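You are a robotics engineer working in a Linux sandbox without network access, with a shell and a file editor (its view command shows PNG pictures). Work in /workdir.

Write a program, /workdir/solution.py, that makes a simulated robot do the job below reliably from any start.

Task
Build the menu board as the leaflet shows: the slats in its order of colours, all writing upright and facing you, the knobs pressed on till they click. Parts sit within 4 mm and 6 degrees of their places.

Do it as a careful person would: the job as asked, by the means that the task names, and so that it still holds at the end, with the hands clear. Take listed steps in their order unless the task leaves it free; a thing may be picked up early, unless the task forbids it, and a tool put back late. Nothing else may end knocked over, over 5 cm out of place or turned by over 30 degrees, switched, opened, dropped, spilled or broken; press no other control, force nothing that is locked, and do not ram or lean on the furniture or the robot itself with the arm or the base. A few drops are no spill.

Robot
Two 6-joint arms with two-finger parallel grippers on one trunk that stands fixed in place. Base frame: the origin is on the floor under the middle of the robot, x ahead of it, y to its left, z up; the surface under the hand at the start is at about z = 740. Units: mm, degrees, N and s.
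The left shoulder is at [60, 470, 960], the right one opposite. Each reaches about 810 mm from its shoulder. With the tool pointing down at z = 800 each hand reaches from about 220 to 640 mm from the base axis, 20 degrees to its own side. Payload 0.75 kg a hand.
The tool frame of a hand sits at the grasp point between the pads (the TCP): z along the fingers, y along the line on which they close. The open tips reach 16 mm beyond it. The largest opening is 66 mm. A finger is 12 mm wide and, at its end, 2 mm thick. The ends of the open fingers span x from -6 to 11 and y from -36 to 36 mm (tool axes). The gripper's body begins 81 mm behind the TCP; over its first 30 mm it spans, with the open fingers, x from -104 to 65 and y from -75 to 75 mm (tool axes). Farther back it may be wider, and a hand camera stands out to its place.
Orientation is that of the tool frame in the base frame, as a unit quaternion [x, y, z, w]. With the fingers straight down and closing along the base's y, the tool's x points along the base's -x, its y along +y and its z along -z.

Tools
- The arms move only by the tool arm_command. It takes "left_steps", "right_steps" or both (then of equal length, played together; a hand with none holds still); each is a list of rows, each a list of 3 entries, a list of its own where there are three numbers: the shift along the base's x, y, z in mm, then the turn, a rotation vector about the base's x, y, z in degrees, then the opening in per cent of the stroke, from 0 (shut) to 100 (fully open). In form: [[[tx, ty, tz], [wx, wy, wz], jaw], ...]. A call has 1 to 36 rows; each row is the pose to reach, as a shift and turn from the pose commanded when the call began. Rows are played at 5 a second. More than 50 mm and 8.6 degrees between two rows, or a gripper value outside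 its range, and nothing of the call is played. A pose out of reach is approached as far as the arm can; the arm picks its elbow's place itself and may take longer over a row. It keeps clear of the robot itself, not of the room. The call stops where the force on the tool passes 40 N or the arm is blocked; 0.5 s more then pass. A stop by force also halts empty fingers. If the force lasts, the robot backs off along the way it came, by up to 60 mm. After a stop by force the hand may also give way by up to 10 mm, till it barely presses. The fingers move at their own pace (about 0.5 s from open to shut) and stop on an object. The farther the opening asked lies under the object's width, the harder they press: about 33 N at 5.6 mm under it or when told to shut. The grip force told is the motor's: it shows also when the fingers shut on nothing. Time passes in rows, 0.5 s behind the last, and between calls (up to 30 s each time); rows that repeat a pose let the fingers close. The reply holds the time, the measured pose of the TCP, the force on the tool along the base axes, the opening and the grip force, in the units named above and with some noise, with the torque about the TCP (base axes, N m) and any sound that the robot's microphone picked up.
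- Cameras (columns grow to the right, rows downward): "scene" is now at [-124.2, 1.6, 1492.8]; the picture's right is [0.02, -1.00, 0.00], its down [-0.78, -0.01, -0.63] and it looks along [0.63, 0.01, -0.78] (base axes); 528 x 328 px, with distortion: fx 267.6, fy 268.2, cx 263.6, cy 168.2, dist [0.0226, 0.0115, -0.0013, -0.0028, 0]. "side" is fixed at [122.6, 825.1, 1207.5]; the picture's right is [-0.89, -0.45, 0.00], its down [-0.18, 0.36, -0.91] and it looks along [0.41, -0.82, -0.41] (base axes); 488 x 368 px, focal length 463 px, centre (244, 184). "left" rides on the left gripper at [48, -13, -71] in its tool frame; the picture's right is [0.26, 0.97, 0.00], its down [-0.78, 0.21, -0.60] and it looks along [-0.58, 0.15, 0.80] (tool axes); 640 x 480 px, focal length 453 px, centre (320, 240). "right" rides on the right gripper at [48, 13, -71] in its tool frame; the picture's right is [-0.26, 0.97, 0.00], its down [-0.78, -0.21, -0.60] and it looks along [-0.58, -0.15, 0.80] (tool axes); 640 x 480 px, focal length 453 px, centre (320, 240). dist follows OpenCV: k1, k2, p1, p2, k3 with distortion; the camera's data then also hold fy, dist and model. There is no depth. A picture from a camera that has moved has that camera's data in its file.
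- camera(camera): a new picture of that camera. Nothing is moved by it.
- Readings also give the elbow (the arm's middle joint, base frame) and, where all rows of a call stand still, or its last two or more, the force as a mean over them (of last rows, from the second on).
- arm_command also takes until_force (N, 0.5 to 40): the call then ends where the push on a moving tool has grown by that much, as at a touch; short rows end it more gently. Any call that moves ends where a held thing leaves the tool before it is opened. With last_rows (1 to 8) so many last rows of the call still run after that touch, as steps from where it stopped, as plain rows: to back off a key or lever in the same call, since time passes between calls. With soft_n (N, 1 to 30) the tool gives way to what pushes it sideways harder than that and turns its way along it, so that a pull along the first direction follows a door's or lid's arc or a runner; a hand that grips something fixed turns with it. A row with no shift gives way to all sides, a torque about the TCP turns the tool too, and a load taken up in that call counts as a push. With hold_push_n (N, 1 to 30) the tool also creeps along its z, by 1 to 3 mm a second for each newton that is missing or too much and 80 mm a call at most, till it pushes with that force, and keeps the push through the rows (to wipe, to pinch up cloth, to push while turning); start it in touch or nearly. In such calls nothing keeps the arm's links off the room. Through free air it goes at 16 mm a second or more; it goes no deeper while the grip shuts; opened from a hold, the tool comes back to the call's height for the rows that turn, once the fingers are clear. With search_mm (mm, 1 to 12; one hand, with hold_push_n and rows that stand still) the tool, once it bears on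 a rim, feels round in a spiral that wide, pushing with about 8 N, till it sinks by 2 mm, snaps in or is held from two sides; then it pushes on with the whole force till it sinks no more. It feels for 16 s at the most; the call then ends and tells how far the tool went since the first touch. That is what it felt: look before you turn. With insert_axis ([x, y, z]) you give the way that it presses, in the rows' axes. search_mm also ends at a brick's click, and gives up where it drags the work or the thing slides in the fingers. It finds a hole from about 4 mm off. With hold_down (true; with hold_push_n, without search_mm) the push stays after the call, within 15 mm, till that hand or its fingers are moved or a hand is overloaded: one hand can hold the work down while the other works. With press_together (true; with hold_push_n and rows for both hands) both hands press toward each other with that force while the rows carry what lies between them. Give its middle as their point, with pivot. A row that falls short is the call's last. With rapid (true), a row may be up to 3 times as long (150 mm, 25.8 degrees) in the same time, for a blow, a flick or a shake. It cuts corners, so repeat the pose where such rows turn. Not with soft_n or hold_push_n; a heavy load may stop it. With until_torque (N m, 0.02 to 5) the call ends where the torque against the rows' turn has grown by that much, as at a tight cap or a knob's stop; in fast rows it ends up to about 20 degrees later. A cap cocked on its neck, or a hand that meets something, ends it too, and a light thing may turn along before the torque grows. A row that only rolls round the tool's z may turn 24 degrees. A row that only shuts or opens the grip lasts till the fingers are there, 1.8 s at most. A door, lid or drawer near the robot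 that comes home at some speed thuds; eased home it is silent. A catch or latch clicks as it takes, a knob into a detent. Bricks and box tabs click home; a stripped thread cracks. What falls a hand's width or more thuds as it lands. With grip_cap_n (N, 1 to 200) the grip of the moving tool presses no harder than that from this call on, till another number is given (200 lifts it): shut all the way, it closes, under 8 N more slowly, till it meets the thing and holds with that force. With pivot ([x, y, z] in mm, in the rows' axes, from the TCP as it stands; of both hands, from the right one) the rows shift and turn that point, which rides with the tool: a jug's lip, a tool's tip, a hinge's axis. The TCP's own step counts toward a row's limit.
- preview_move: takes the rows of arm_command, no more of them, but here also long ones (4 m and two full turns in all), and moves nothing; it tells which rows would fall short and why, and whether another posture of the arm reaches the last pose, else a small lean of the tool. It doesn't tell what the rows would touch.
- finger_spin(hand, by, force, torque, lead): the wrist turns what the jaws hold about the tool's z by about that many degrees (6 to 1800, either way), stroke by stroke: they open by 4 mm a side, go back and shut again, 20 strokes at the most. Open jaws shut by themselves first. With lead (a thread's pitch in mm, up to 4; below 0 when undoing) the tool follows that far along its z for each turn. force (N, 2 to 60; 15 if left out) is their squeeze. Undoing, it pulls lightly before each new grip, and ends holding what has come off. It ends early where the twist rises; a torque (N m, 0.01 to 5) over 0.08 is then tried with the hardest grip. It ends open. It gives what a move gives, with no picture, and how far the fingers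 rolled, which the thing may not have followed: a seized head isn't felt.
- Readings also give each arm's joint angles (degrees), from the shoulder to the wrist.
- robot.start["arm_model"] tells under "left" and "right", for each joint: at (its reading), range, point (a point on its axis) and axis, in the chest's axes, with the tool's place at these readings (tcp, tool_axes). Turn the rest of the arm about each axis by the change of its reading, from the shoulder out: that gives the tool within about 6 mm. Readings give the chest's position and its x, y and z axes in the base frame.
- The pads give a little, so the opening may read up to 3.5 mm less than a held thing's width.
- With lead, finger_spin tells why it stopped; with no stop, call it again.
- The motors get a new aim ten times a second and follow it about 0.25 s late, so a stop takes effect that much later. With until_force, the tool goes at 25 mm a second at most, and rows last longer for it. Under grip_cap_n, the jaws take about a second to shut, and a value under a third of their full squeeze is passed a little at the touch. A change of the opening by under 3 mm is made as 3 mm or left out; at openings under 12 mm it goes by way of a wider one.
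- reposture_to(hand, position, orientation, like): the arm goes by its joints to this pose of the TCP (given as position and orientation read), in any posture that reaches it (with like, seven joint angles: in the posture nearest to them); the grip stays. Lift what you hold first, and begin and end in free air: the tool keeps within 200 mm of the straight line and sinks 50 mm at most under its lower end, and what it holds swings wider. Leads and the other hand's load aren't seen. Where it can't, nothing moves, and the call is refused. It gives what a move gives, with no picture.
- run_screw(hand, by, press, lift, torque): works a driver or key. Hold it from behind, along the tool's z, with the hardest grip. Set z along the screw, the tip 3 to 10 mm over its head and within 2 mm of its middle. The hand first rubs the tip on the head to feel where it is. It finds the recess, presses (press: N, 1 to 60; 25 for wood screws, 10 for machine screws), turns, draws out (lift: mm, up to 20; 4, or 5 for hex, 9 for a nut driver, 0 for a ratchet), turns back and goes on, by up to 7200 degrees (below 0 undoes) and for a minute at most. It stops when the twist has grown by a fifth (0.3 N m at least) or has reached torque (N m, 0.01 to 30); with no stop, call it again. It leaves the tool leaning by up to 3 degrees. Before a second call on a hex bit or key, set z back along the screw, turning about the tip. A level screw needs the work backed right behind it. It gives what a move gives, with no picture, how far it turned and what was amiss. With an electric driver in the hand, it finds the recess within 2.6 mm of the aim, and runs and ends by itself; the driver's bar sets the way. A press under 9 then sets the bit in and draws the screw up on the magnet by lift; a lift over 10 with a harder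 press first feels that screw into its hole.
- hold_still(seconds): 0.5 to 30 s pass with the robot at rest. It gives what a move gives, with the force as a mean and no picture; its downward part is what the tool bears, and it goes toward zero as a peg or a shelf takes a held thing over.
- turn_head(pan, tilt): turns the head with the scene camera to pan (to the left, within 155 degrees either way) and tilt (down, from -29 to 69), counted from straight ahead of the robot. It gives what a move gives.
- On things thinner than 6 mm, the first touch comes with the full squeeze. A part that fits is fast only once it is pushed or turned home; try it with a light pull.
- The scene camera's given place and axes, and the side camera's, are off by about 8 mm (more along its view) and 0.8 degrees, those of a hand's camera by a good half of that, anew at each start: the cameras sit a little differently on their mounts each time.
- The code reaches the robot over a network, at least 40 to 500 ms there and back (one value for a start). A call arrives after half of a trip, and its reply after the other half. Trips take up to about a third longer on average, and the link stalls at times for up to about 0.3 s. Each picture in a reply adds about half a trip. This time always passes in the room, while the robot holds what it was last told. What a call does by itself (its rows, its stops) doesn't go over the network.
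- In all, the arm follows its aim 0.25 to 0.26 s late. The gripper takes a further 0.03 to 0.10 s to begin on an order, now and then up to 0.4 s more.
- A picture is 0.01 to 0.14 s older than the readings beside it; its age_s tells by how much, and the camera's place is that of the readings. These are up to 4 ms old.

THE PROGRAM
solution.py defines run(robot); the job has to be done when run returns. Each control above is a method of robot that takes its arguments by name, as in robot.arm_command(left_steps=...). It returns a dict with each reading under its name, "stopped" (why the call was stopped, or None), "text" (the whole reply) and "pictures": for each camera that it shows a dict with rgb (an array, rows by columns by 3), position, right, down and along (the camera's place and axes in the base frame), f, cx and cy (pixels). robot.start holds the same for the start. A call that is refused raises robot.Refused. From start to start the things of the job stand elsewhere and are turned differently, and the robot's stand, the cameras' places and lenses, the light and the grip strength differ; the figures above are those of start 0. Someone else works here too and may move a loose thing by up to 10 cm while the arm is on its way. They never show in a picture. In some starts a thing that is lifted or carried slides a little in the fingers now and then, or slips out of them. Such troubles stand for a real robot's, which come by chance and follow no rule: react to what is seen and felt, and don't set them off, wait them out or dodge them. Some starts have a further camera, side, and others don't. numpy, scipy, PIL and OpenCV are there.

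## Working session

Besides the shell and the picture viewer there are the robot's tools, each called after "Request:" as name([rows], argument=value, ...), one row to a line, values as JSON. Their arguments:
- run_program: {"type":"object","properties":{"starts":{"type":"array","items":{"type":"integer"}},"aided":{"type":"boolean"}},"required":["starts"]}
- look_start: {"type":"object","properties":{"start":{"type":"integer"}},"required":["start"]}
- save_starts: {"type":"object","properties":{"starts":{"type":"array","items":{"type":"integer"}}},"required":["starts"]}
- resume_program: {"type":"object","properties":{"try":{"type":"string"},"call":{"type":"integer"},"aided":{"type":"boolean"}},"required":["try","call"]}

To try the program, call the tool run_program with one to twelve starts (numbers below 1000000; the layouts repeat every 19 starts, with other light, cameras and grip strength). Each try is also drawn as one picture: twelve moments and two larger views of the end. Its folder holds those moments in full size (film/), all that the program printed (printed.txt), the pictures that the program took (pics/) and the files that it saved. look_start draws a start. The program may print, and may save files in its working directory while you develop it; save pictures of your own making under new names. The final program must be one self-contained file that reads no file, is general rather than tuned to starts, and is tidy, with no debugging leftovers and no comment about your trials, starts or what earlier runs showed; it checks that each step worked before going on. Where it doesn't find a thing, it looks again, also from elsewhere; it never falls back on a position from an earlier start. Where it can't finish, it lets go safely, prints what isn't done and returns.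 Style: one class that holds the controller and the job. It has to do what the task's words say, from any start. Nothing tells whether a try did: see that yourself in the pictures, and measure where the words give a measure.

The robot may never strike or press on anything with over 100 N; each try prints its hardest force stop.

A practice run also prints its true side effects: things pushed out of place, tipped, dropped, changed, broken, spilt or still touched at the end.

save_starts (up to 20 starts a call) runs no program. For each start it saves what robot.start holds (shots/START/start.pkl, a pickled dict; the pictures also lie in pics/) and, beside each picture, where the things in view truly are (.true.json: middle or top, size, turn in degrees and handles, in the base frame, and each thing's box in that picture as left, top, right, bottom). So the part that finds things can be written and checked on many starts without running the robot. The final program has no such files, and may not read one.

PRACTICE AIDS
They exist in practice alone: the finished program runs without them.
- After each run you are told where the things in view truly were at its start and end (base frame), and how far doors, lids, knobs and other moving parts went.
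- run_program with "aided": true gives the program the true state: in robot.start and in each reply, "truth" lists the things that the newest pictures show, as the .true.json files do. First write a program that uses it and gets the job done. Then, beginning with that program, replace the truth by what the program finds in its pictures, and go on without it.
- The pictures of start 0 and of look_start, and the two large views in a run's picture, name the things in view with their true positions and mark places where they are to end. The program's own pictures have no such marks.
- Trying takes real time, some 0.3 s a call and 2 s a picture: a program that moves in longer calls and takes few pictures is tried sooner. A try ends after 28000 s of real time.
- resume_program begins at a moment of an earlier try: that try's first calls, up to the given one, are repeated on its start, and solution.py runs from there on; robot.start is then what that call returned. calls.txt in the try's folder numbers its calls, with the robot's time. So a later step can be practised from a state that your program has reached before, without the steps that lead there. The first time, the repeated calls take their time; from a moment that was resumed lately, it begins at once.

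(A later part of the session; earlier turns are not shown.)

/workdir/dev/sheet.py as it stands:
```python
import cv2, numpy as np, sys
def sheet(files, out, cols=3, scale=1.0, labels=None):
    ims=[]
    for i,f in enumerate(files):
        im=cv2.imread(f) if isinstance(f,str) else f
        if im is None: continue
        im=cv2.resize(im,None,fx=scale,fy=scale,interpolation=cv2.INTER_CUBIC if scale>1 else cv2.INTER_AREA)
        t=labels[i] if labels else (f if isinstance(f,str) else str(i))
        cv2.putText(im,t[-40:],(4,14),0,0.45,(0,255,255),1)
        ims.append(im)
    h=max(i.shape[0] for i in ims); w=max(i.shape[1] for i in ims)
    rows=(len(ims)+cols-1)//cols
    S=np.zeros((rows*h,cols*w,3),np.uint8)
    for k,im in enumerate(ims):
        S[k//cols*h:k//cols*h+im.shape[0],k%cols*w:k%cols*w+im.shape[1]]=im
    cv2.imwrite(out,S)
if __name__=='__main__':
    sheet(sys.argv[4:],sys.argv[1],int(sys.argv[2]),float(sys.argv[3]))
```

View /workdir/dev/a.png

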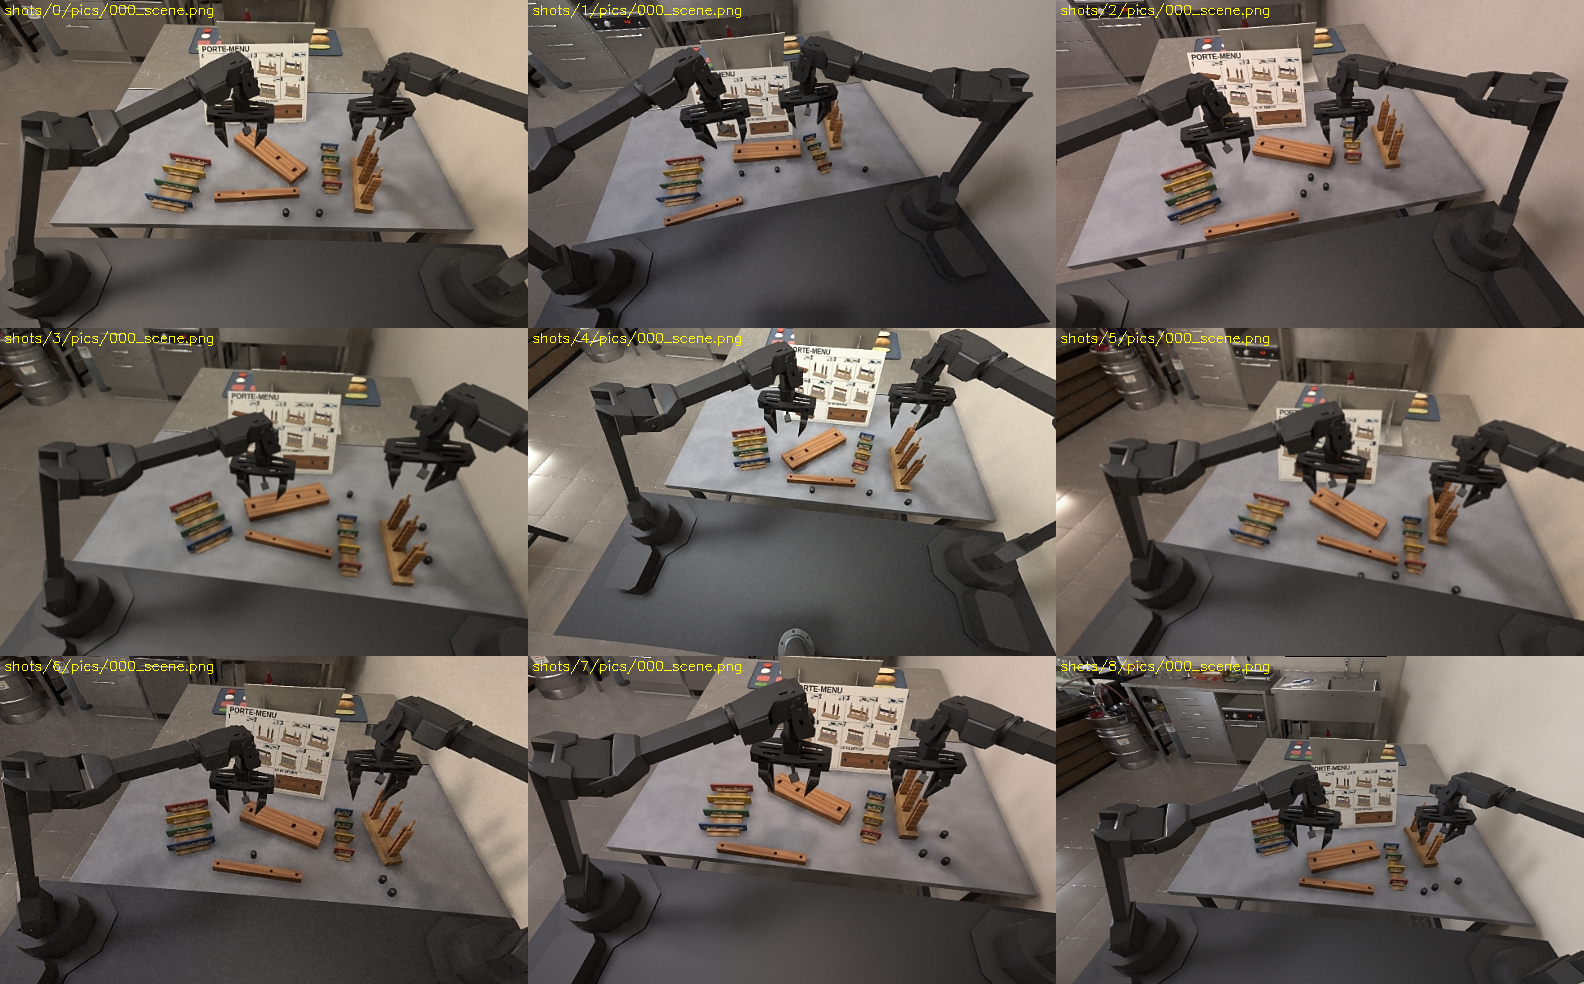

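View /workdir/dev/b.png

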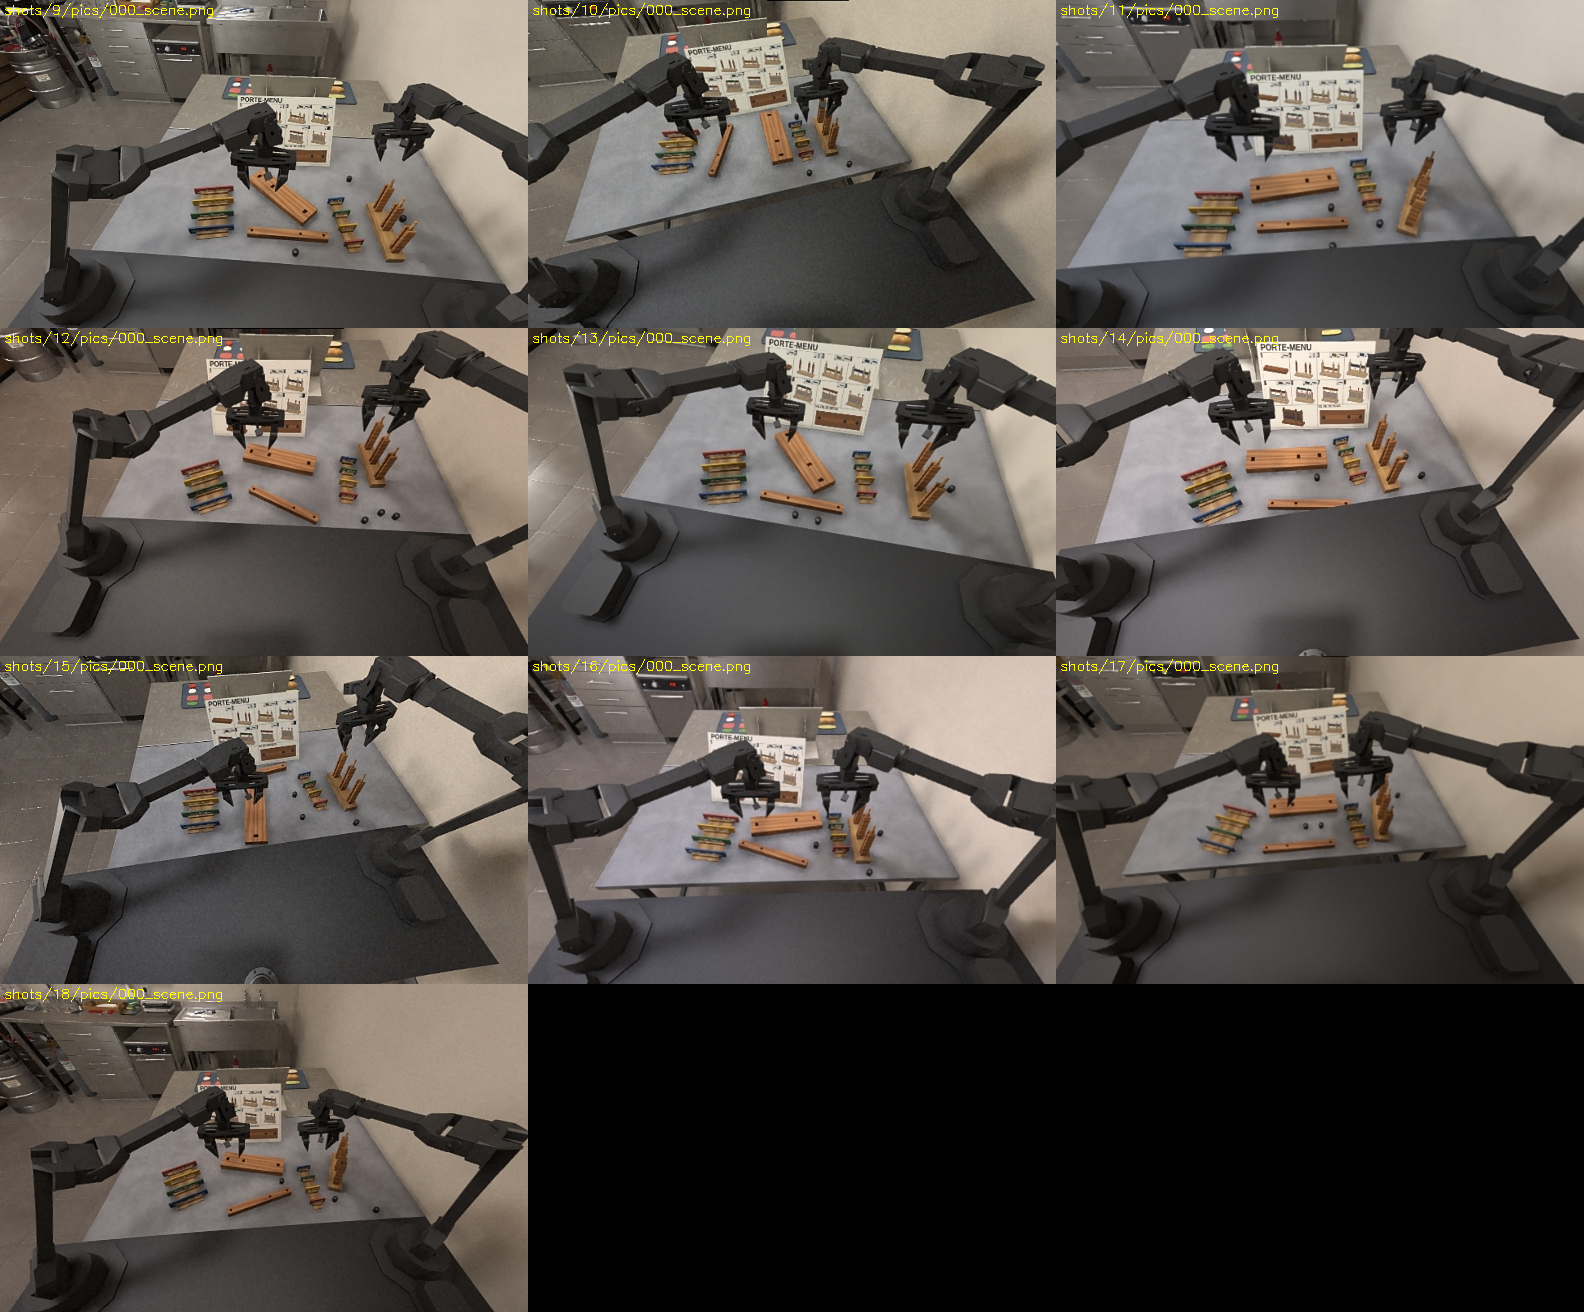

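```bash
cd /workdir; cat > dev/base.py <<'E'
import numpy as np, pickle, time
from scipy.spatial.transform import Rotation as Rot
def down(yaw, pitch=0.0):
    "tool pointing down, turned by yaw about base z; pitch>0 leans the fingers forward (away from camera side)"
    R0=np.array([[-1,0,0],[0,1,0],[0,0,-1.]])
    return Rot.from_euler('z',yaw,degrees=True).as_matrix()@Rot.from_euler('y',-pitch,degrees=True).as_matrix()@R0
class B:
    def __init__(s,robot):
        s.r=robot; s.last=robot.start; s.cmd={}; s.jaw={'left':100,'right':100}; s.log=[]
        for h in ('left','right'):
            s.cmd[h]=s.pose(h)
    def pose(s,h,rep=None):
        rep=rep or s.last
        return np.array(rep[h+'_position'],float),Rot.from_quat(rep[h+'_orientation']).as_matrix()
    def rows(s,h,p,R,jaw,n=None,step=40,rstep=8):
        p0,R0=s.cmd[h]
        d=np.array(p,float)-p0; w=Rot.from_matrix(R@R0.T).as_rotvec(degrees=True)
        n=n or int(max(1,np.ceil(np.linalg.norm(d)/step),np.ceil(np.linalg.norm(w)/rstep)))
        return [[list(map(float,d*k/n)),list(map(float,w*k/n)),jaw] for k in range(1,n+1)]
    def move(s,h,p,R=None,jaw=None,n=None,hold=0,**kw):
        R=s.cmd[h][1] if R is None else R
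        jaw=s.jaw[h] if jaw is None else jaw
        rows=s.rows(h,p,R,jaw,n); rows+=[rows[-1]]*hold
        s.last=s.r.arm_command(**{h+'_steps':rows},**kw)
        s.cmd[h]=(np.array(p,float),R); s.jaw[h]=jaw
        return s.last
E
cat dev/base.py > solution.py; cat >> solution.py <<'E'
def run(robot):
    b=B(robot)
    print([x for x in dir(robot) if not x.startswith('_')])
    r=b.move('right',[400,-330,1080],down(0))
    print(r['text'], list(r.keys()), list(r['pictures']))
    r=b.move('left',[480,60,1000],down(-10,20))
    print(r['text'], list(r['pictures']))
    r=robot.camera(camera='left')
    print(r['text'], list(r.keys()), list(r['pictures']))
    r=b.move('left',[580,20,980],down(-10,20))
    print(r['text'])
    r=robot.camera(camera='left')
    r=b.move('left',[600,0,920],down(-10,20))
    print(r['text'])
    r=robot.camera(camera='left')
    r=b.move('left',[600,70,990],down(-10,20))
    r=robot.camera(camera='left')
    r=b.move('left',[600,-60,990],down(-10,20))
    r=robot.camera(camera='left')
    print(r['text'])
    print(r.get('truth'))
E
```

```text
(no output)
```

Request:
run_program(starts=[0], aided=true)

```text
start 0: the program ran to its end; ended at 10 s after 11 calls; force stops 0; side effects: none; picture: runs/002_start0/film.png
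truly, at the start (base frame, mm): menu board foot middle [556.0, -10.0, 755.0], turned -134.0 degrees; grooved post middle [346.0, -315.0, 839.0], turned -98.0 degrees; grooved post middle [425.0, -326.0, 839.0], turned -98.0 degrees; grooved post middle [505.0, -337.0, 839.0], turned -98.0 degrees; dish slat middle [458.0, 287.0, 761.0], turned -101.0 degrees; dish slat middle [340.0, 311.0, 761.0], turned -101.0 degrees; dish slat middle [517.0, 276.0, 761.0], turned -101.0 degrees; dish slat middle [399.0, 299.0, 761.0], turned -101.0 degrees; price slat middle [474.0, -229.0, 761.0], turned -95.0 degrees; price slat middle [593.0, -240.0, 761.0], turned -95.0 degrees; price slat middle [414.0, -224.0, 761.0], turned -95.0 degrees; price slat middle [534.0, -234.0, 761.0], turned -95.0 degrees; top rail middle [372.0, 30.0, 753.0], turned 95.0 degrees; post knob middle [658.0, -353.0, 753.0], turned -168.0 degrees; post knob middle [308.0, -64.0, 753.0], turned 155.0 degrees; post knob middle [309.0, -170.0, 753.0], turned -25.0 degrees
truly, at the end (base frame, mm): menu board foot middle [556.0, -10.0, 755.0], turned -134.0 degrees; grooved post middle [346.0, -315.0, 839.0], turned -98.0 degrees; grooved post middle [425.0, -326.0, 839.0], turned -98.0 degrees; grooved post middle [505.0, -337.0, 839.0], turned -98.0 degrees; dish slat middle [458.0, 287.0, 761.0], turned -101.0 degrees; dish slat middle [340.0, 311.0, 761.0], turned -101.0 degrees; dish slat middle [517.0, 276.0, 761.0], turned -101.0 degrees; dish slat middle [399.0, 299.0, 761.0], turned -101.0 degrees; price slat middle [474.0, -229.0, 761.0], turned -95.0 degrees; price slat middle [593.0, -240.0, 761.0], turned -95.0 degrees; price slat middle [414.0, -224.0, 761.0], turned -95.0 degrees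; price slat middle [534.0, -234.0, 761.0], turned -95.0 degrees; top rail middle [372.0, 30.0, 753.0], turned 95.0 degrees; post knob middle [658.0, -353.0, 753.0], turned -168.0 degrees; post knob middle [308.0, -64.0, 753.0], turned 155.0 degrees; post knob middle [309.0, -170.0, 753.0], turned -25.0 degrees
.2, 22.5]
right_elbow: [127.0, -441.9, 1257.2]
left joints allow a turn about the tool's z of: [210.0, -140.0]
chest position: [0.3, 0.2, 960.0]
chest axes: [[1.0, 0.0, 0.0], [0.0, 1.0, 0.0], [0.0, 0.0, 1.0]]
head pan, tilt: [1.0, 50.9]
taken
[{'name': 'menu board foot', 'centre': [556.0, -10.0, 755.0], 'size': [300.0, 90.0, 30.0], 'yaw': -134.0, 'tilt': 0, 'foot_top_z': [740.0, 770.0]}, {'name': 'grooved post', 'centre': [346.0, -315.0, 839.0], 'size': [24.0, 24.0, 186.0], 'yaw': -98.0, 'tilt': 0, 'foot_top_z': [746.0, 932.0]}, {'name': 'grooved post', 'centre': [425.0, -326.0, 839.0], 'size': [24.0, 24.0, 186.0], 'yaw': -98.0, 'tilt': 0, 'foot_top_z': [746.0, 932.0]}, {'name': 'grooved post', 'centre': [505.0, -337.0, 839.0], 'size': [24.0, 24.0, 186.0], 'yaw': -98.0, 'tilt': 0, 'foot_top_z': [746.0, 932.0]}, {'name': 'dish slat', 'centre': [458.0, 287.0, 761.0], 'size': [155.0, 6.0, 32.0], 'yaw': -101.0, 'tilt': 0, 'foot_top_z': [745.0, 777.0]}, {'name': 'dish slat', 'centre': [340.0, 311.0, 761.0], 'size': [155.0, 6.0, 32.0], 'yaw': -101.0, 'tilt': 0, 'foot_top_z': [745.0, 777.0]}, {'name': 'dish slat', 'centre': [517.0, 276.0, 761.0], 'size': [155.0, 6.0, 32.0], 'yaw': -101.0, 'tilt': 0, 'foot_top_z': [745.0, 777.0]}, {'name': 'dish slat', 'centre': [399.0, 299.0, 761.0], 'size': [155.0, 6.0, 32.0], 'yaw': -101.0, 'tilt': 0, 'foot_top_z': [745.0, 777.0]}, {'name': 'price slat', 'centre': [474.0, -229.0, 761.0], 'size': [65.0, 6.0, 32.0], 'yaw': -95.0, 'tilt':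 0, 'foot_top_z': [745.0, 777.0]}, {'name': 'price slat', 'centre': [593.0, -240.0, 761.0], 'size': [65.0, 6.0, 32.0], 'yaw': -95.0, 'tilt': 0, 'foot_top_z': [745.0, 777.0]}, {'name': 'price slat', 'centre': [414.0, -224.0, 761.0], 'size': [65.0, 6.0, 32.0], 'yaw': -95.0, 'tilt': 0, 'foot_top_z': [745.0, 777.0]}, {'name': 'price slat', 'centre': [534.0, -234.0, 761.0], 'size': [65.0, 6.0, 32.0], 'yaw': -95.0, 'tilt': 0, 'foot_top_z': [745.0, 777.0]}, {'name': 'top rail', 'centre': [372.0, 30.0, 753.0], 'size': [280.0, 28.0, 26.0], 'yaw': 95.0, 'tilt': 0, 'foot_top_z': [740.0, 766.0]}, {'name': 'post knob', 'centre': [658.0, -353.0, 753.0], 'size': [23.0, 23.0, 26.0], 'yaw': -168.0, 'tilt': 0, 'foot_top_z': [740.0, 765.0]}, {'name': 'post knob', 'centre': [308.0, -64.0, 753.0], 'size': [23.0, 23.0, 26.0], 'yaw': 155.0, 'tilt': 0, 'foot_top_z': [740.0, 765.0]}, {'name': 'post knob', 'centre': [309.0, -170.0, 753.0], 'size': [23.0, 23.0, 26.0], 'yaw': -25.0, 'tilt': 0, 'foot_top_z': [740.0, 765.0]}]
```

```bash
cd /workdir; ls -R runs/002_start0; cat runs/002_start0/calls.txt; head -120 runs/002_start0/printed.txt | cut -c1-400; python3 dev/sheet.py dev/a.png 3 1 runs/002_start0/pics/*left.png
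```

```text
runs/002_start0:
calls.txt
film
film.png
pics
printed.txt
solution.py

runs/002_start0/film:
00_0s.png
01_0s.png
02_0s.png
03_6s.png
04_6s.png
05_6s.png
06_6s.png
07_6s.png
08_6s.png
09_10s.png
10_10s.png
11_10s.png

runs/002_start0/pics:
000_left.json
000_left.png
000_right.json
000_right.png
000_scene.json
000_scene.png
000_side.json
000_side.png
003_left.json
003_left.png
005_left.json
005_left.png
008_left.json
008_left.png
010_left.json
010_left.png
012_left.json
012_left.png
1 1.3 s arm_command
2 2.9 s arm_command
3 3.2 s camera
4 4.7 s arm_command
5 5.0 s camera
6 6.4 s arm_command
7 6.6 s camera
8 8.2 s arm_command
9 8.4 s camera
10 9.6 s arm_command
11 9.8 s camera
['Refused', 'start']
t: 1.3
left_position: [347.9, 62.0, 1019.9]
left_orientation: [0.003, 1.0, 0.011, -0.006]
left_ft_force: [-1.1, 2.1, -0.5]
left_wrist_torque: [-0.04, 0.01, 0.02]
left_finger_gap: 65.9
left_grasp_force: 0.0
left_joint angles: [54.8, 31.2, 0.0, 52.3, -0.1, 97.9, 54.5]
left_elbow: [179.2, 301.0, 1186.1]
right_position: [400.5, -327.6, 1073.7]
right_orientation: [0.0, 1.0, -0.003, -0.008]
right_ft_force: [0.0, 0.1, -1.6]
right_wrist_torque: [-0.05, -0.05, -0.06]
right_finger_gap: 65.9
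right_grasp_force: 0.1
right_joint angles: [22.6, 2.5, 0.0, 84.3, 0.1, 94.1, 22.6]
right_elbow: [127.0, -441.9, 1257.2]
right joints allow a turn about the tool's z of: [150.0, -190.0]
chest position: [0.3, 0.2, 960.0]
chest axes: [[1.0, 0.0, 0.0], [0.0, 1.0, 0.0], [0.0, 0.0, 1.0]]
head pan, tilt: [1.0, 50.9] ['stopped', 'text', 't', 'left_position', 'left_orientation', 'left_ft_force', 'left_wrist_torque', 'left_finger_gap', 'left_grasp_force', 'left_joint angles', 'left_elbow', 'right_position', 'right_orientation', 'right_ft_force', 'right_wrist_torque', 'right_finger_gap', 'right_grasp_force', 'right_joint angles', 'right_elbow', "right joints allow a turn about the tool
t: 2.9
left_position: [475.5, 61.6, 999.3]
left_orientation: [0.086, 0.982, -0.018, 0.165]
left_ft_force: [-5.9, 6.7, -1.7]
left_wrist_torque: [0.01, 0.06, 0.04]
left_finger_gap: 65.9
left_grasp_force: 0.0
left_joint angles: [48.4, 37.7, 0.0, 47.1, -11.6, 80.0, 38.9]
left_elbow: [213.1, 298.1, 1161.1]
right_position: [400.3, -327.7, 1074.6]
right_orientation: [-0.001, 1.0, -0.003, -0.008]
right_ft_force: [0.2, -0.1, -1.7]
right_wrist_torque: [-0.01, -0.03, -0.03]
right_finger_gap: 65.9
right_grasp_force: 0.2
right_joint angles: [22.6, 2.5, 0.0, 84.2, 0.1, 94.2, 22.5]
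right_elbow: [127.0, -441.9, 1257.2]
left joints allow a turn about the tool's z of: [210.0, -130.0]
chest position: [0.3, 0.2, 960.0]
chest axes: [[1.0, 0.0, 0.0], [0.0, 1.0, 0.0], [0.0, 0.0, 1.0]]
head pan, tilt: [1.0, 50.9] []
taken ['stopped', 'text', 'taken', 'truth', 'pictures'] ['left']
t: 4.7
left_position: [511.6, 46.4, 989.6]
left_orientation: [0.087, 0.982, -0.016, 0.166]
left_ft_force: [-2.9, 2.5, -1.4]
left_wrist_torque: [-0.03, -0.07, 0.09]
left_finger_gap: 65.9
left_grasp_force: 0.0
left_joint angles: [46.7, 55.3, 0.0, 15.9, -11.1, 92.9, 34.4]
left_elbow: [252.0, 266.0, 1082.0]
left hand out of reach, approached as far as the arm can: row 2 (row 2: the arm is stretched; short by 36.0 mm and 0.0 degrees)
right_position: [400.4, -327.7, 1075.0]
right_orientation: [-0.001, 1.0, -0.002, -0.007]
right_ft_force: [-0.2, 0.9, -2.3]
right_wrist_torque: [0.0, -0.01, -0.05]
right_finger_gap: 65.9
right_grasp_force: 0.2
right_joint angles: [22.6, 2.5, 0.0, 84.2, 0.1, 94.2, 22.5]
right_elbow: [127.0, -441.9, 1257.2]
left joints allow a turn about the tool's z of: [210.0, -140.0]
chest position: [0.3, 0.2, 960.0]
chest axes: [[1.0, 0.0, 0.0], [0.0, 1.0, 0.0], [0.0, 0.0, 1.0]]
head pan, tilt: [1.0, 50.9]
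t: 6.4
left_position: [521.2, 37.1, 949.4]
left_orientation: [0.092, 0.982, -0.014, 0.164]
left_ft_force: [0.2, 0.0, -1.5]
left_wrist_torque: [0.08, -0.01, -0.03]
left_finger_gap: 65.9
left_grasp_force: 0.1
left_joint angles: [46.7, 61.7, 0.0, 11.2, -11.1, 91.7, 34.0]
left_elbow: [260.0, 257.0, 1050.0]
left hand out of reach, approached as far as the arm can: row 2 (row 2: the arm is stretched; short by 33.0 mm and 0.0 degrees)
right_position: [400.6, -327.9, 1075.5]
right_orientation: [-0.001, 1.0, -0.002, -0.006]
right_ft_force: [0.7, 0.2, -1.6]
right_wrist_torque: [0.0, -0.04, -0.08]
right_finger_gap: 65.9
right_grasp_force: 0.0
right_joint angles: [22.6, 2.5, 0.0, 84.1, 0.1, 94.2, 22.5]
right_elbow: [127.0, -441.9, 1257.2]
left joints allow a turn about the tool's z of: [210.0, -140.0]
chest position: [0.3, 0.2, 960.0]
chest axes: [[1.0, 0.0, 0.0], [0.0, 1.0, 0.0], [0.0, 0.0, 1.0]]
head pan, tilt: [1.0, 50.9]
taken
[{'name': 'menu board foot', 'centre': [556.0, -10.0, 755.0], 'size': [300.0, 90.0, 30.0], 'yaw': -134.0, 'tilt': 0, 'foot_top_z': [740.0, 770.0]}, {'name': 'grooved post', 'centre': [346.0, -315.0, 839.0], 'size': [24.0, 24.0, 186.0], 'yaw': -98.0, 'tilt': 0, 'foot_top_z': [746.0, 932.0]}, {'name': 'grooved post', 'centre': [425.0, -326.0, 839.0], 'size': [24.0, 24.0, 186.0], 'yaw': -98.0, 'tilt'
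```

View /workdir/dev/a.png

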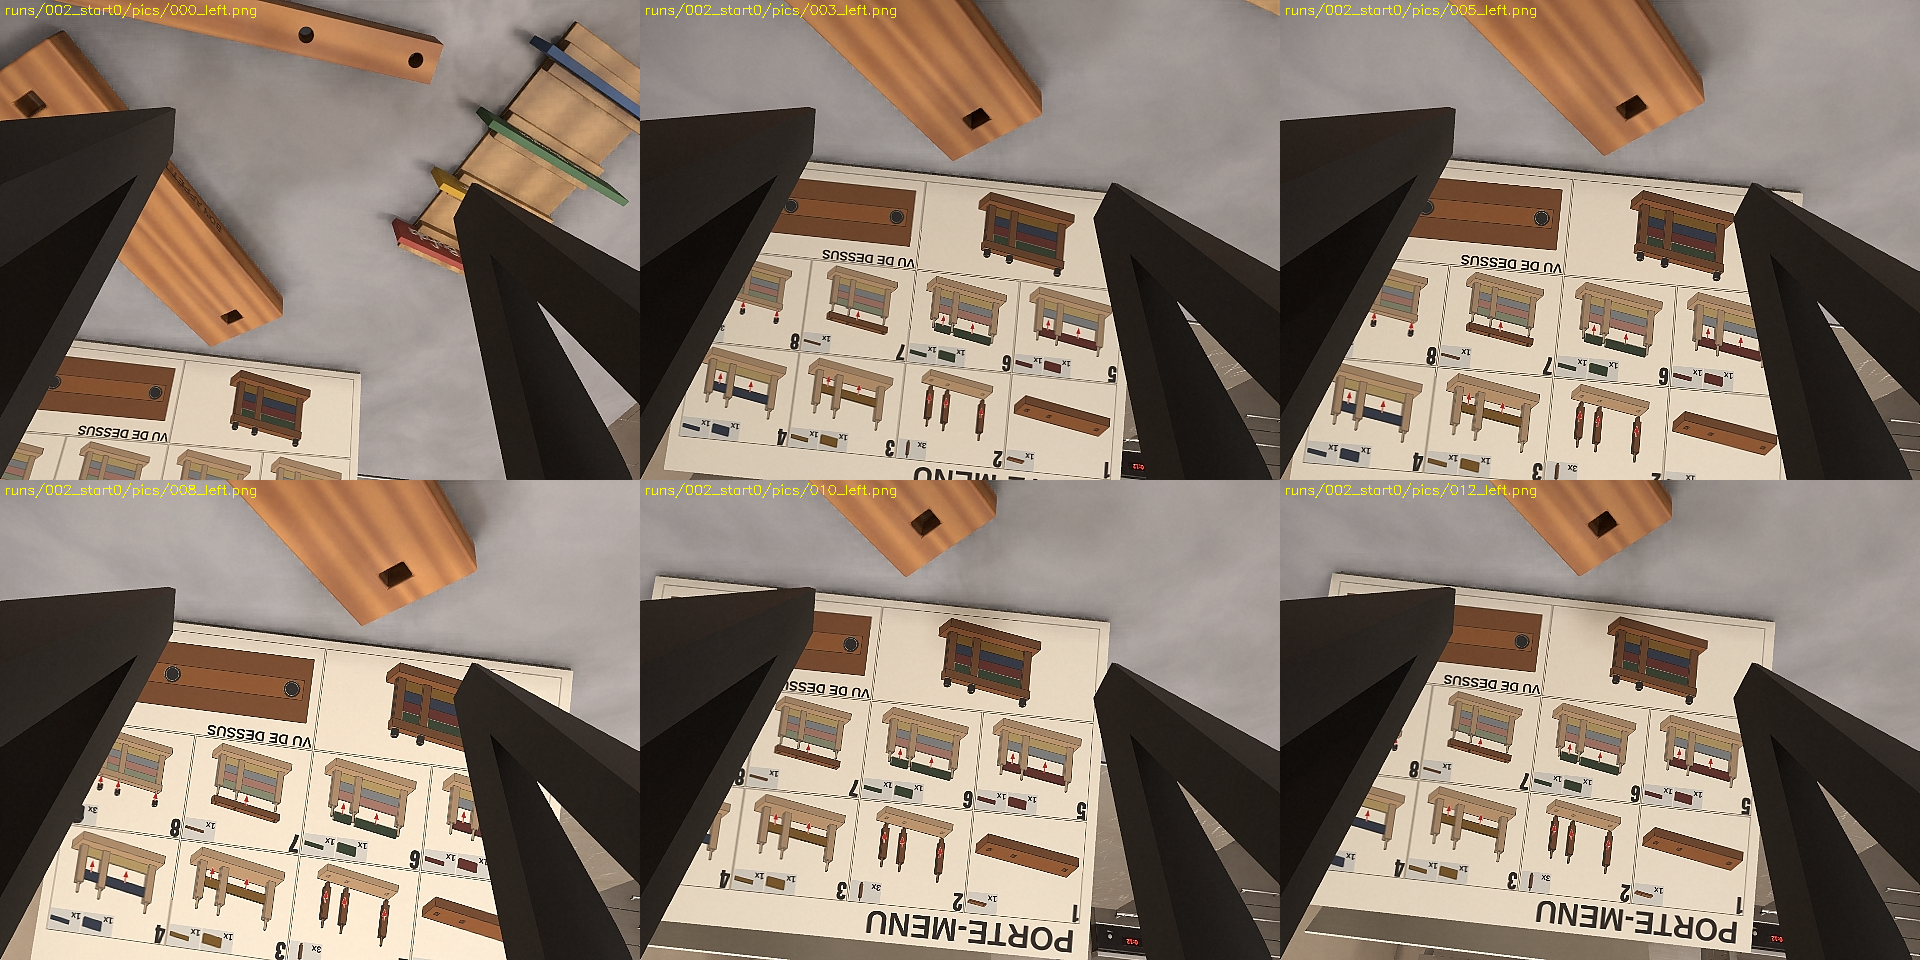

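```bash
cd /workdir; python3 - <<'E'
import cv2,sys
sys.path.insert(0,'dev')
from sheet import sheet
im=cv2.imread('runs/002_start0/pics/010_left.png')[::-1,::-1]
im2=cv2.imread('runs/002_start0/pics/008_left.png')[::-1,::-1]
sheet([im[0:390,140:640].copy(),im2[0:390,140:640].copy()],'dev/a.png',2,2.0)
sheet([cv2.imread(f'shots/{i}/pics/000_side.png') for i in range(19)],'dev/b.png',4,1.0)
E
```

```text
(no output)
```

View /workdir/dev/a.png

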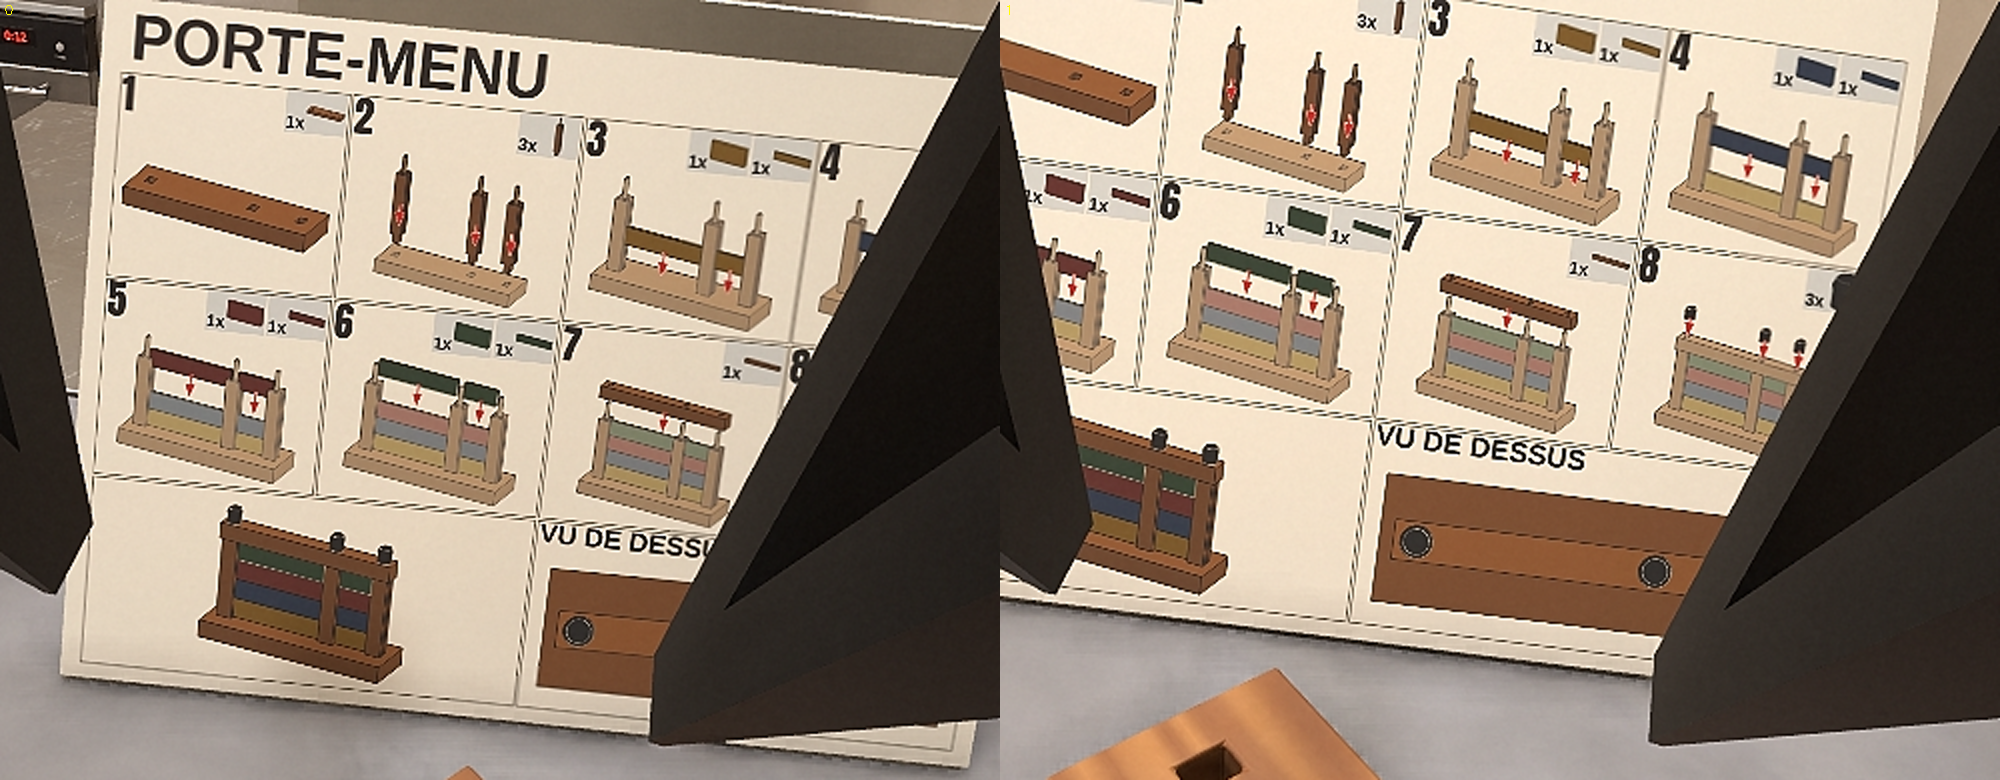

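View /workdir/dev/b.png

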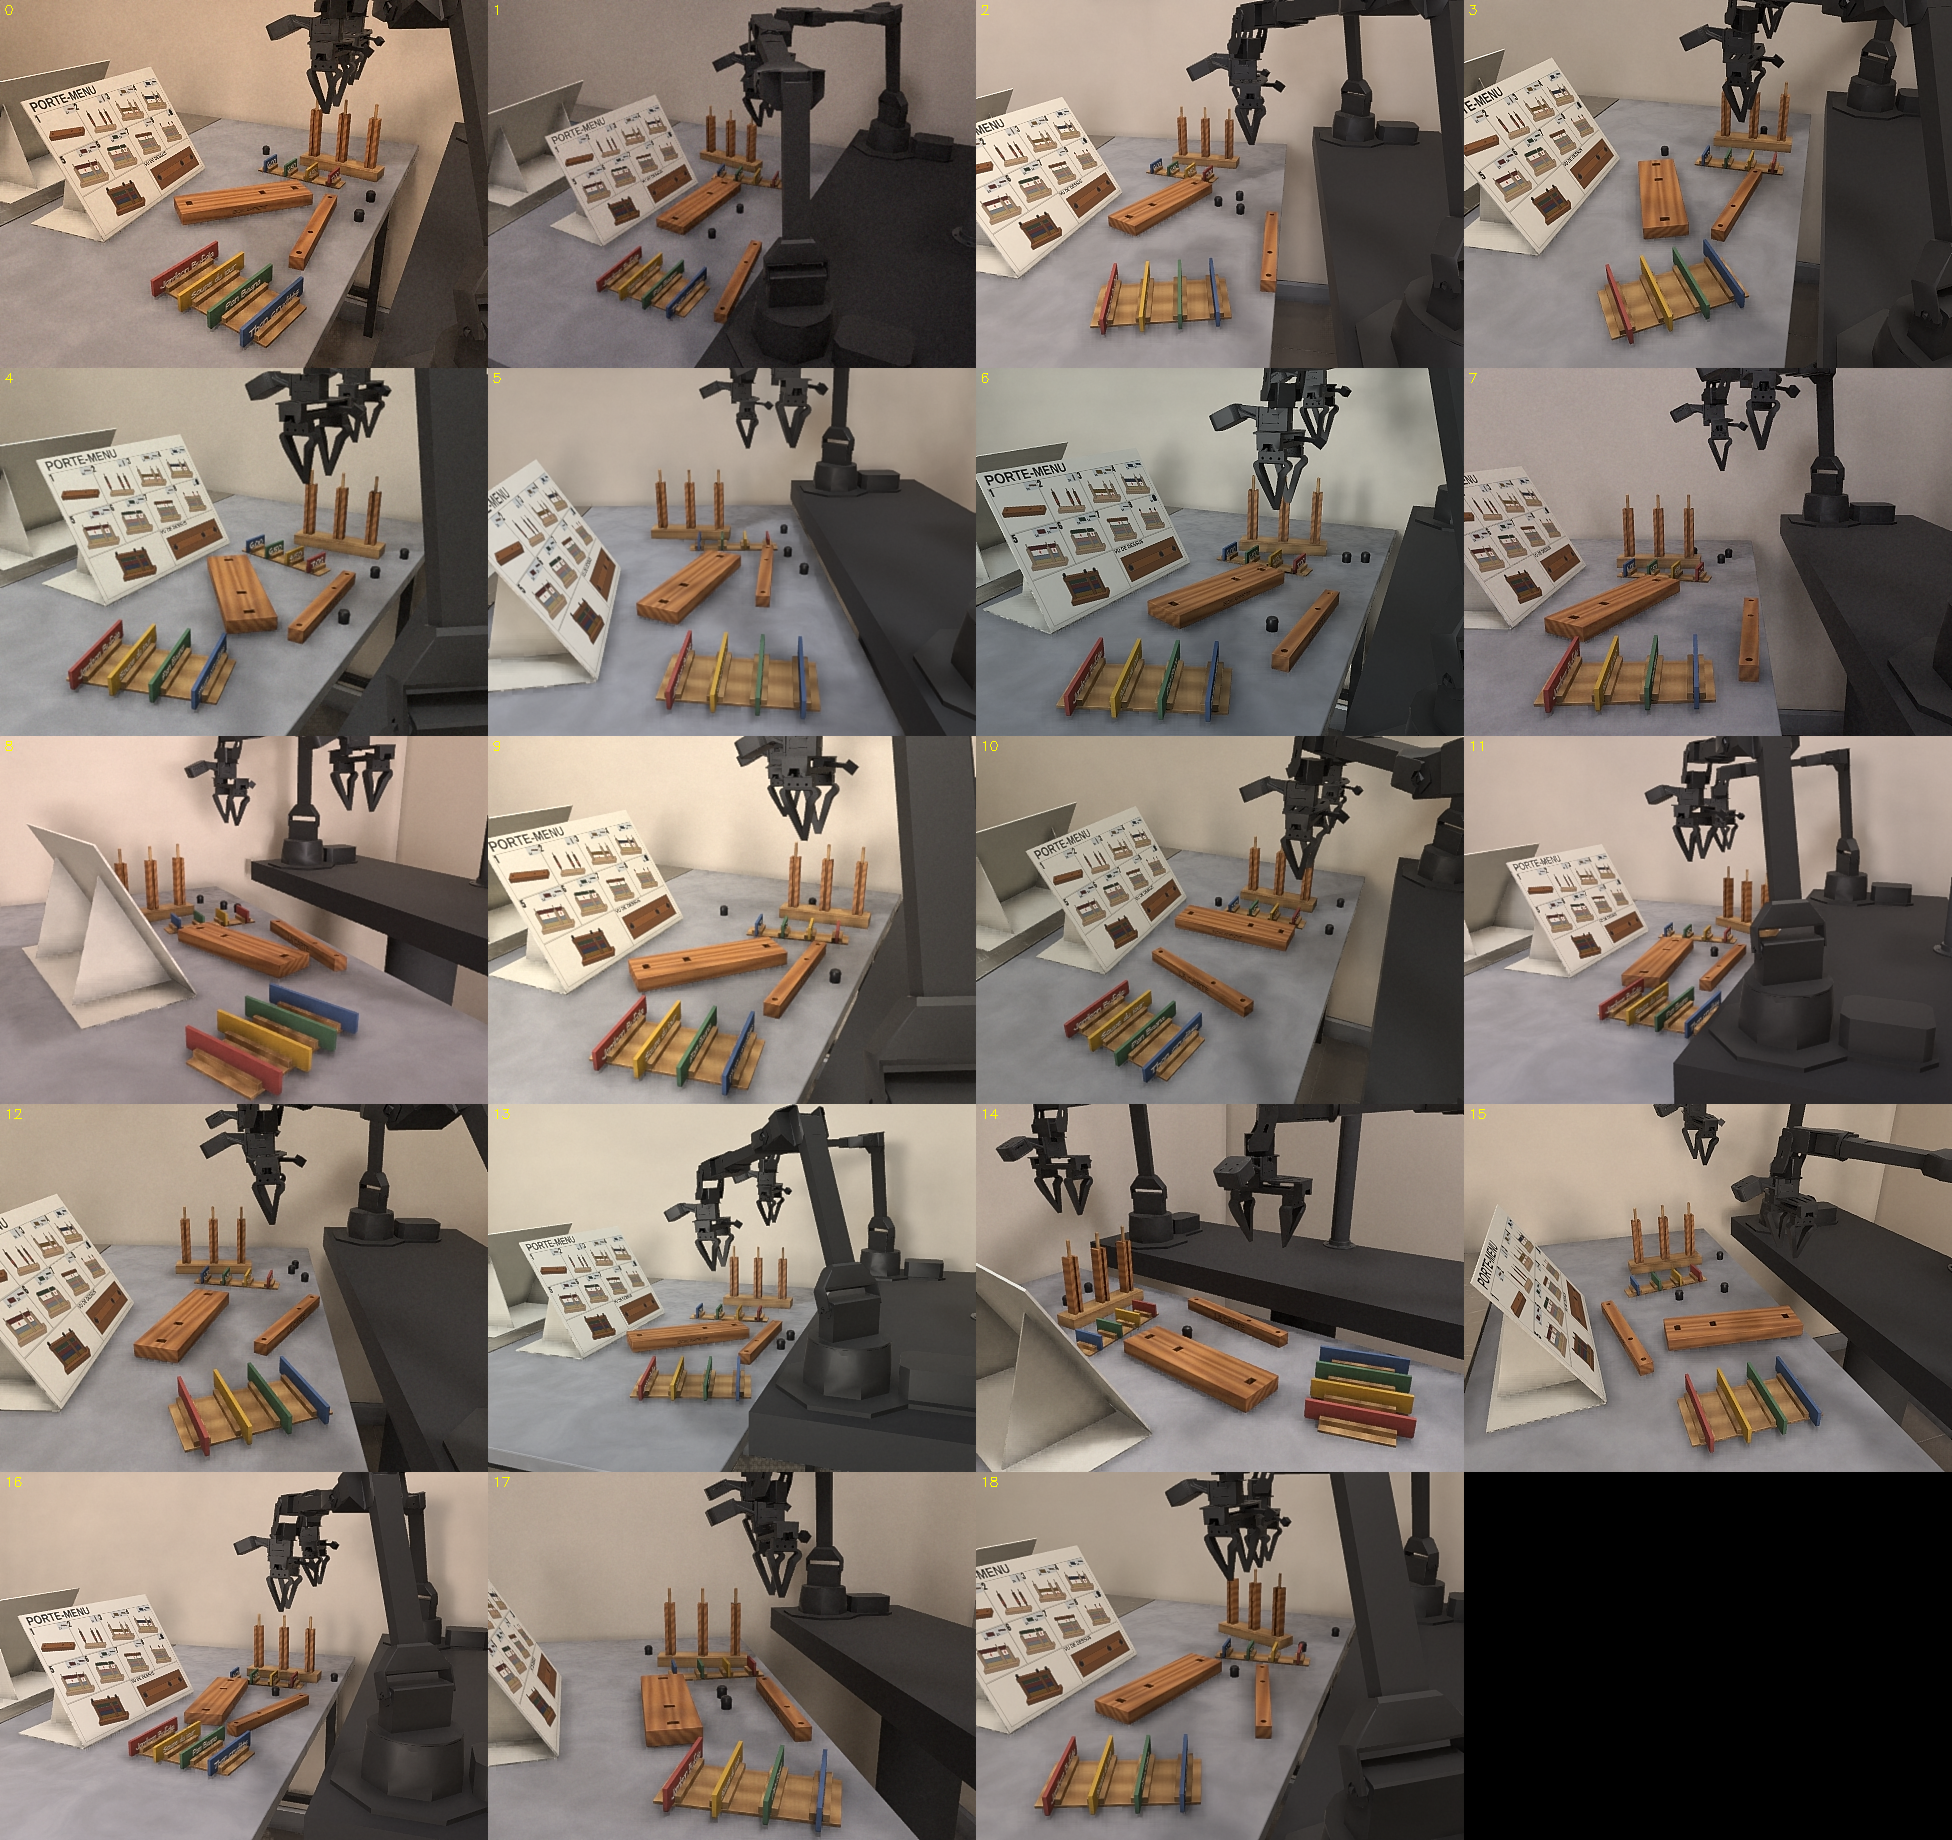

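```bash
cd /workdir; cat >> dev/base.py <<'E'
    def snap(s,h,tag=''):
        rep=s.r.camera(camera=h)
        d={k:v for k,v in s.last.items() if k not in('pictures','text','arm_model')}
        s.log.append(dict(hand=h,tag=tag,read=d,pic=rep['pictures'][h],truth=rep.get('truth'),cmd=dict(s.cmd)))
    def save(s):
        pickle.dump(dict(log=s.log,model=s.r.start['arm_model']),open('log.pkl','wb'))
def aim(target,dist,yaw,pitch,hand):
    "pose whose camera looks at target (a little above the centre of the picture)"
    R=down(yaw,pitch); sg=1 if hand=='right' else -1
    cam=np.array([48,13*sg,-71.]); d=np.array([-0.42,-0.11*sg,0.9]); d/=np.linalg.norm(d)
    return np.array(target,float)-R@(cam+d*dist),R
E
cat dev/base.py > solution.py; cat >> solution.py <<'E'
def run(robot):
    b=B(robot)
    def go(h,p,R,tag='',jaw=None):
        r=b.move(h,p,R,jaw=jaw,hold=2)
        print(tag,h,np.round(p),r[h+'_position'],r['stopped'],[l for l in r['text'].split('\n') if 'reach' in l])
        b.snap(h,tag)
    b.move('left',[330,250,1020],down(0))
    # post tops
    go('right',*aim([425,-326,895],190,0,0,'right'),'post')
    go('right',*aim([346,-315,895],160,0,-15,'right'),'post')
    go('right',*aim([346,-315,895],160,-60,-15,'right'),'post')
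    go('right',*aim([425,-326,895],160,-90,-15,'right'),'post')
    go('right',[400,-200,1000],down(-90,0),'post')
    go('right',*aim([425,-326,820],260,-90,20,'right'),'post')
    go('right',[400,-150,1000],down(0,0),'mid')
    go('right',*aim([470,-100,770],170,20,0,'right'),'foot')
    go('right',*aim([470,-100,770],130,45,-5,'right'),'foot')
    go('right',*aim([530,-40,770],200,45,10,'right'),'foot')
    go('right',*aim([380,-80,766],140,0,-10,'right'),'rail')
    go('right',*aim([372,0,766],200,0,10,'right'),'rail')
    go('right',*aim([308,-64,760],120,30,0,'right'),'knob')
    go('right',*aim([414,-224,760],150,0,0,'right'),'price')
    go('right',[350,-100,900],down(0,0),'mid',jaw=0)
    go('right',[350,-100,900],down(0,0),'mid',jaw=36)
    go('right',[350,-100,950],down(0,0),'mid',jaw=100)
    go('left',*aim([400,299,760],200,0,0,'left'),'dish')
    go('left',*aim([400,299,760],200,-60,0,'left'),'dish')
    go('left',[330,250,1020],down(-80,0),'mid')
    go('left',[340,130,1000],down(-90,45),'gripper')
    go('right',[350,-100,950],down(60,0),'mid',jaw=10)
    b.snap('left')
    go('right',[350,-100,950],down(120,0),'mid',jaw=10)
    b.snap('left')
    go('right',[350,-100,950],down(0,0),'mid',jaw=10)
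    b.snap('left')
    go('right',[350,-100,950],down(-90,0),'mid',jaw=10)
    b.snap('left')
    b.save()
E
```

```text
(no output)
```

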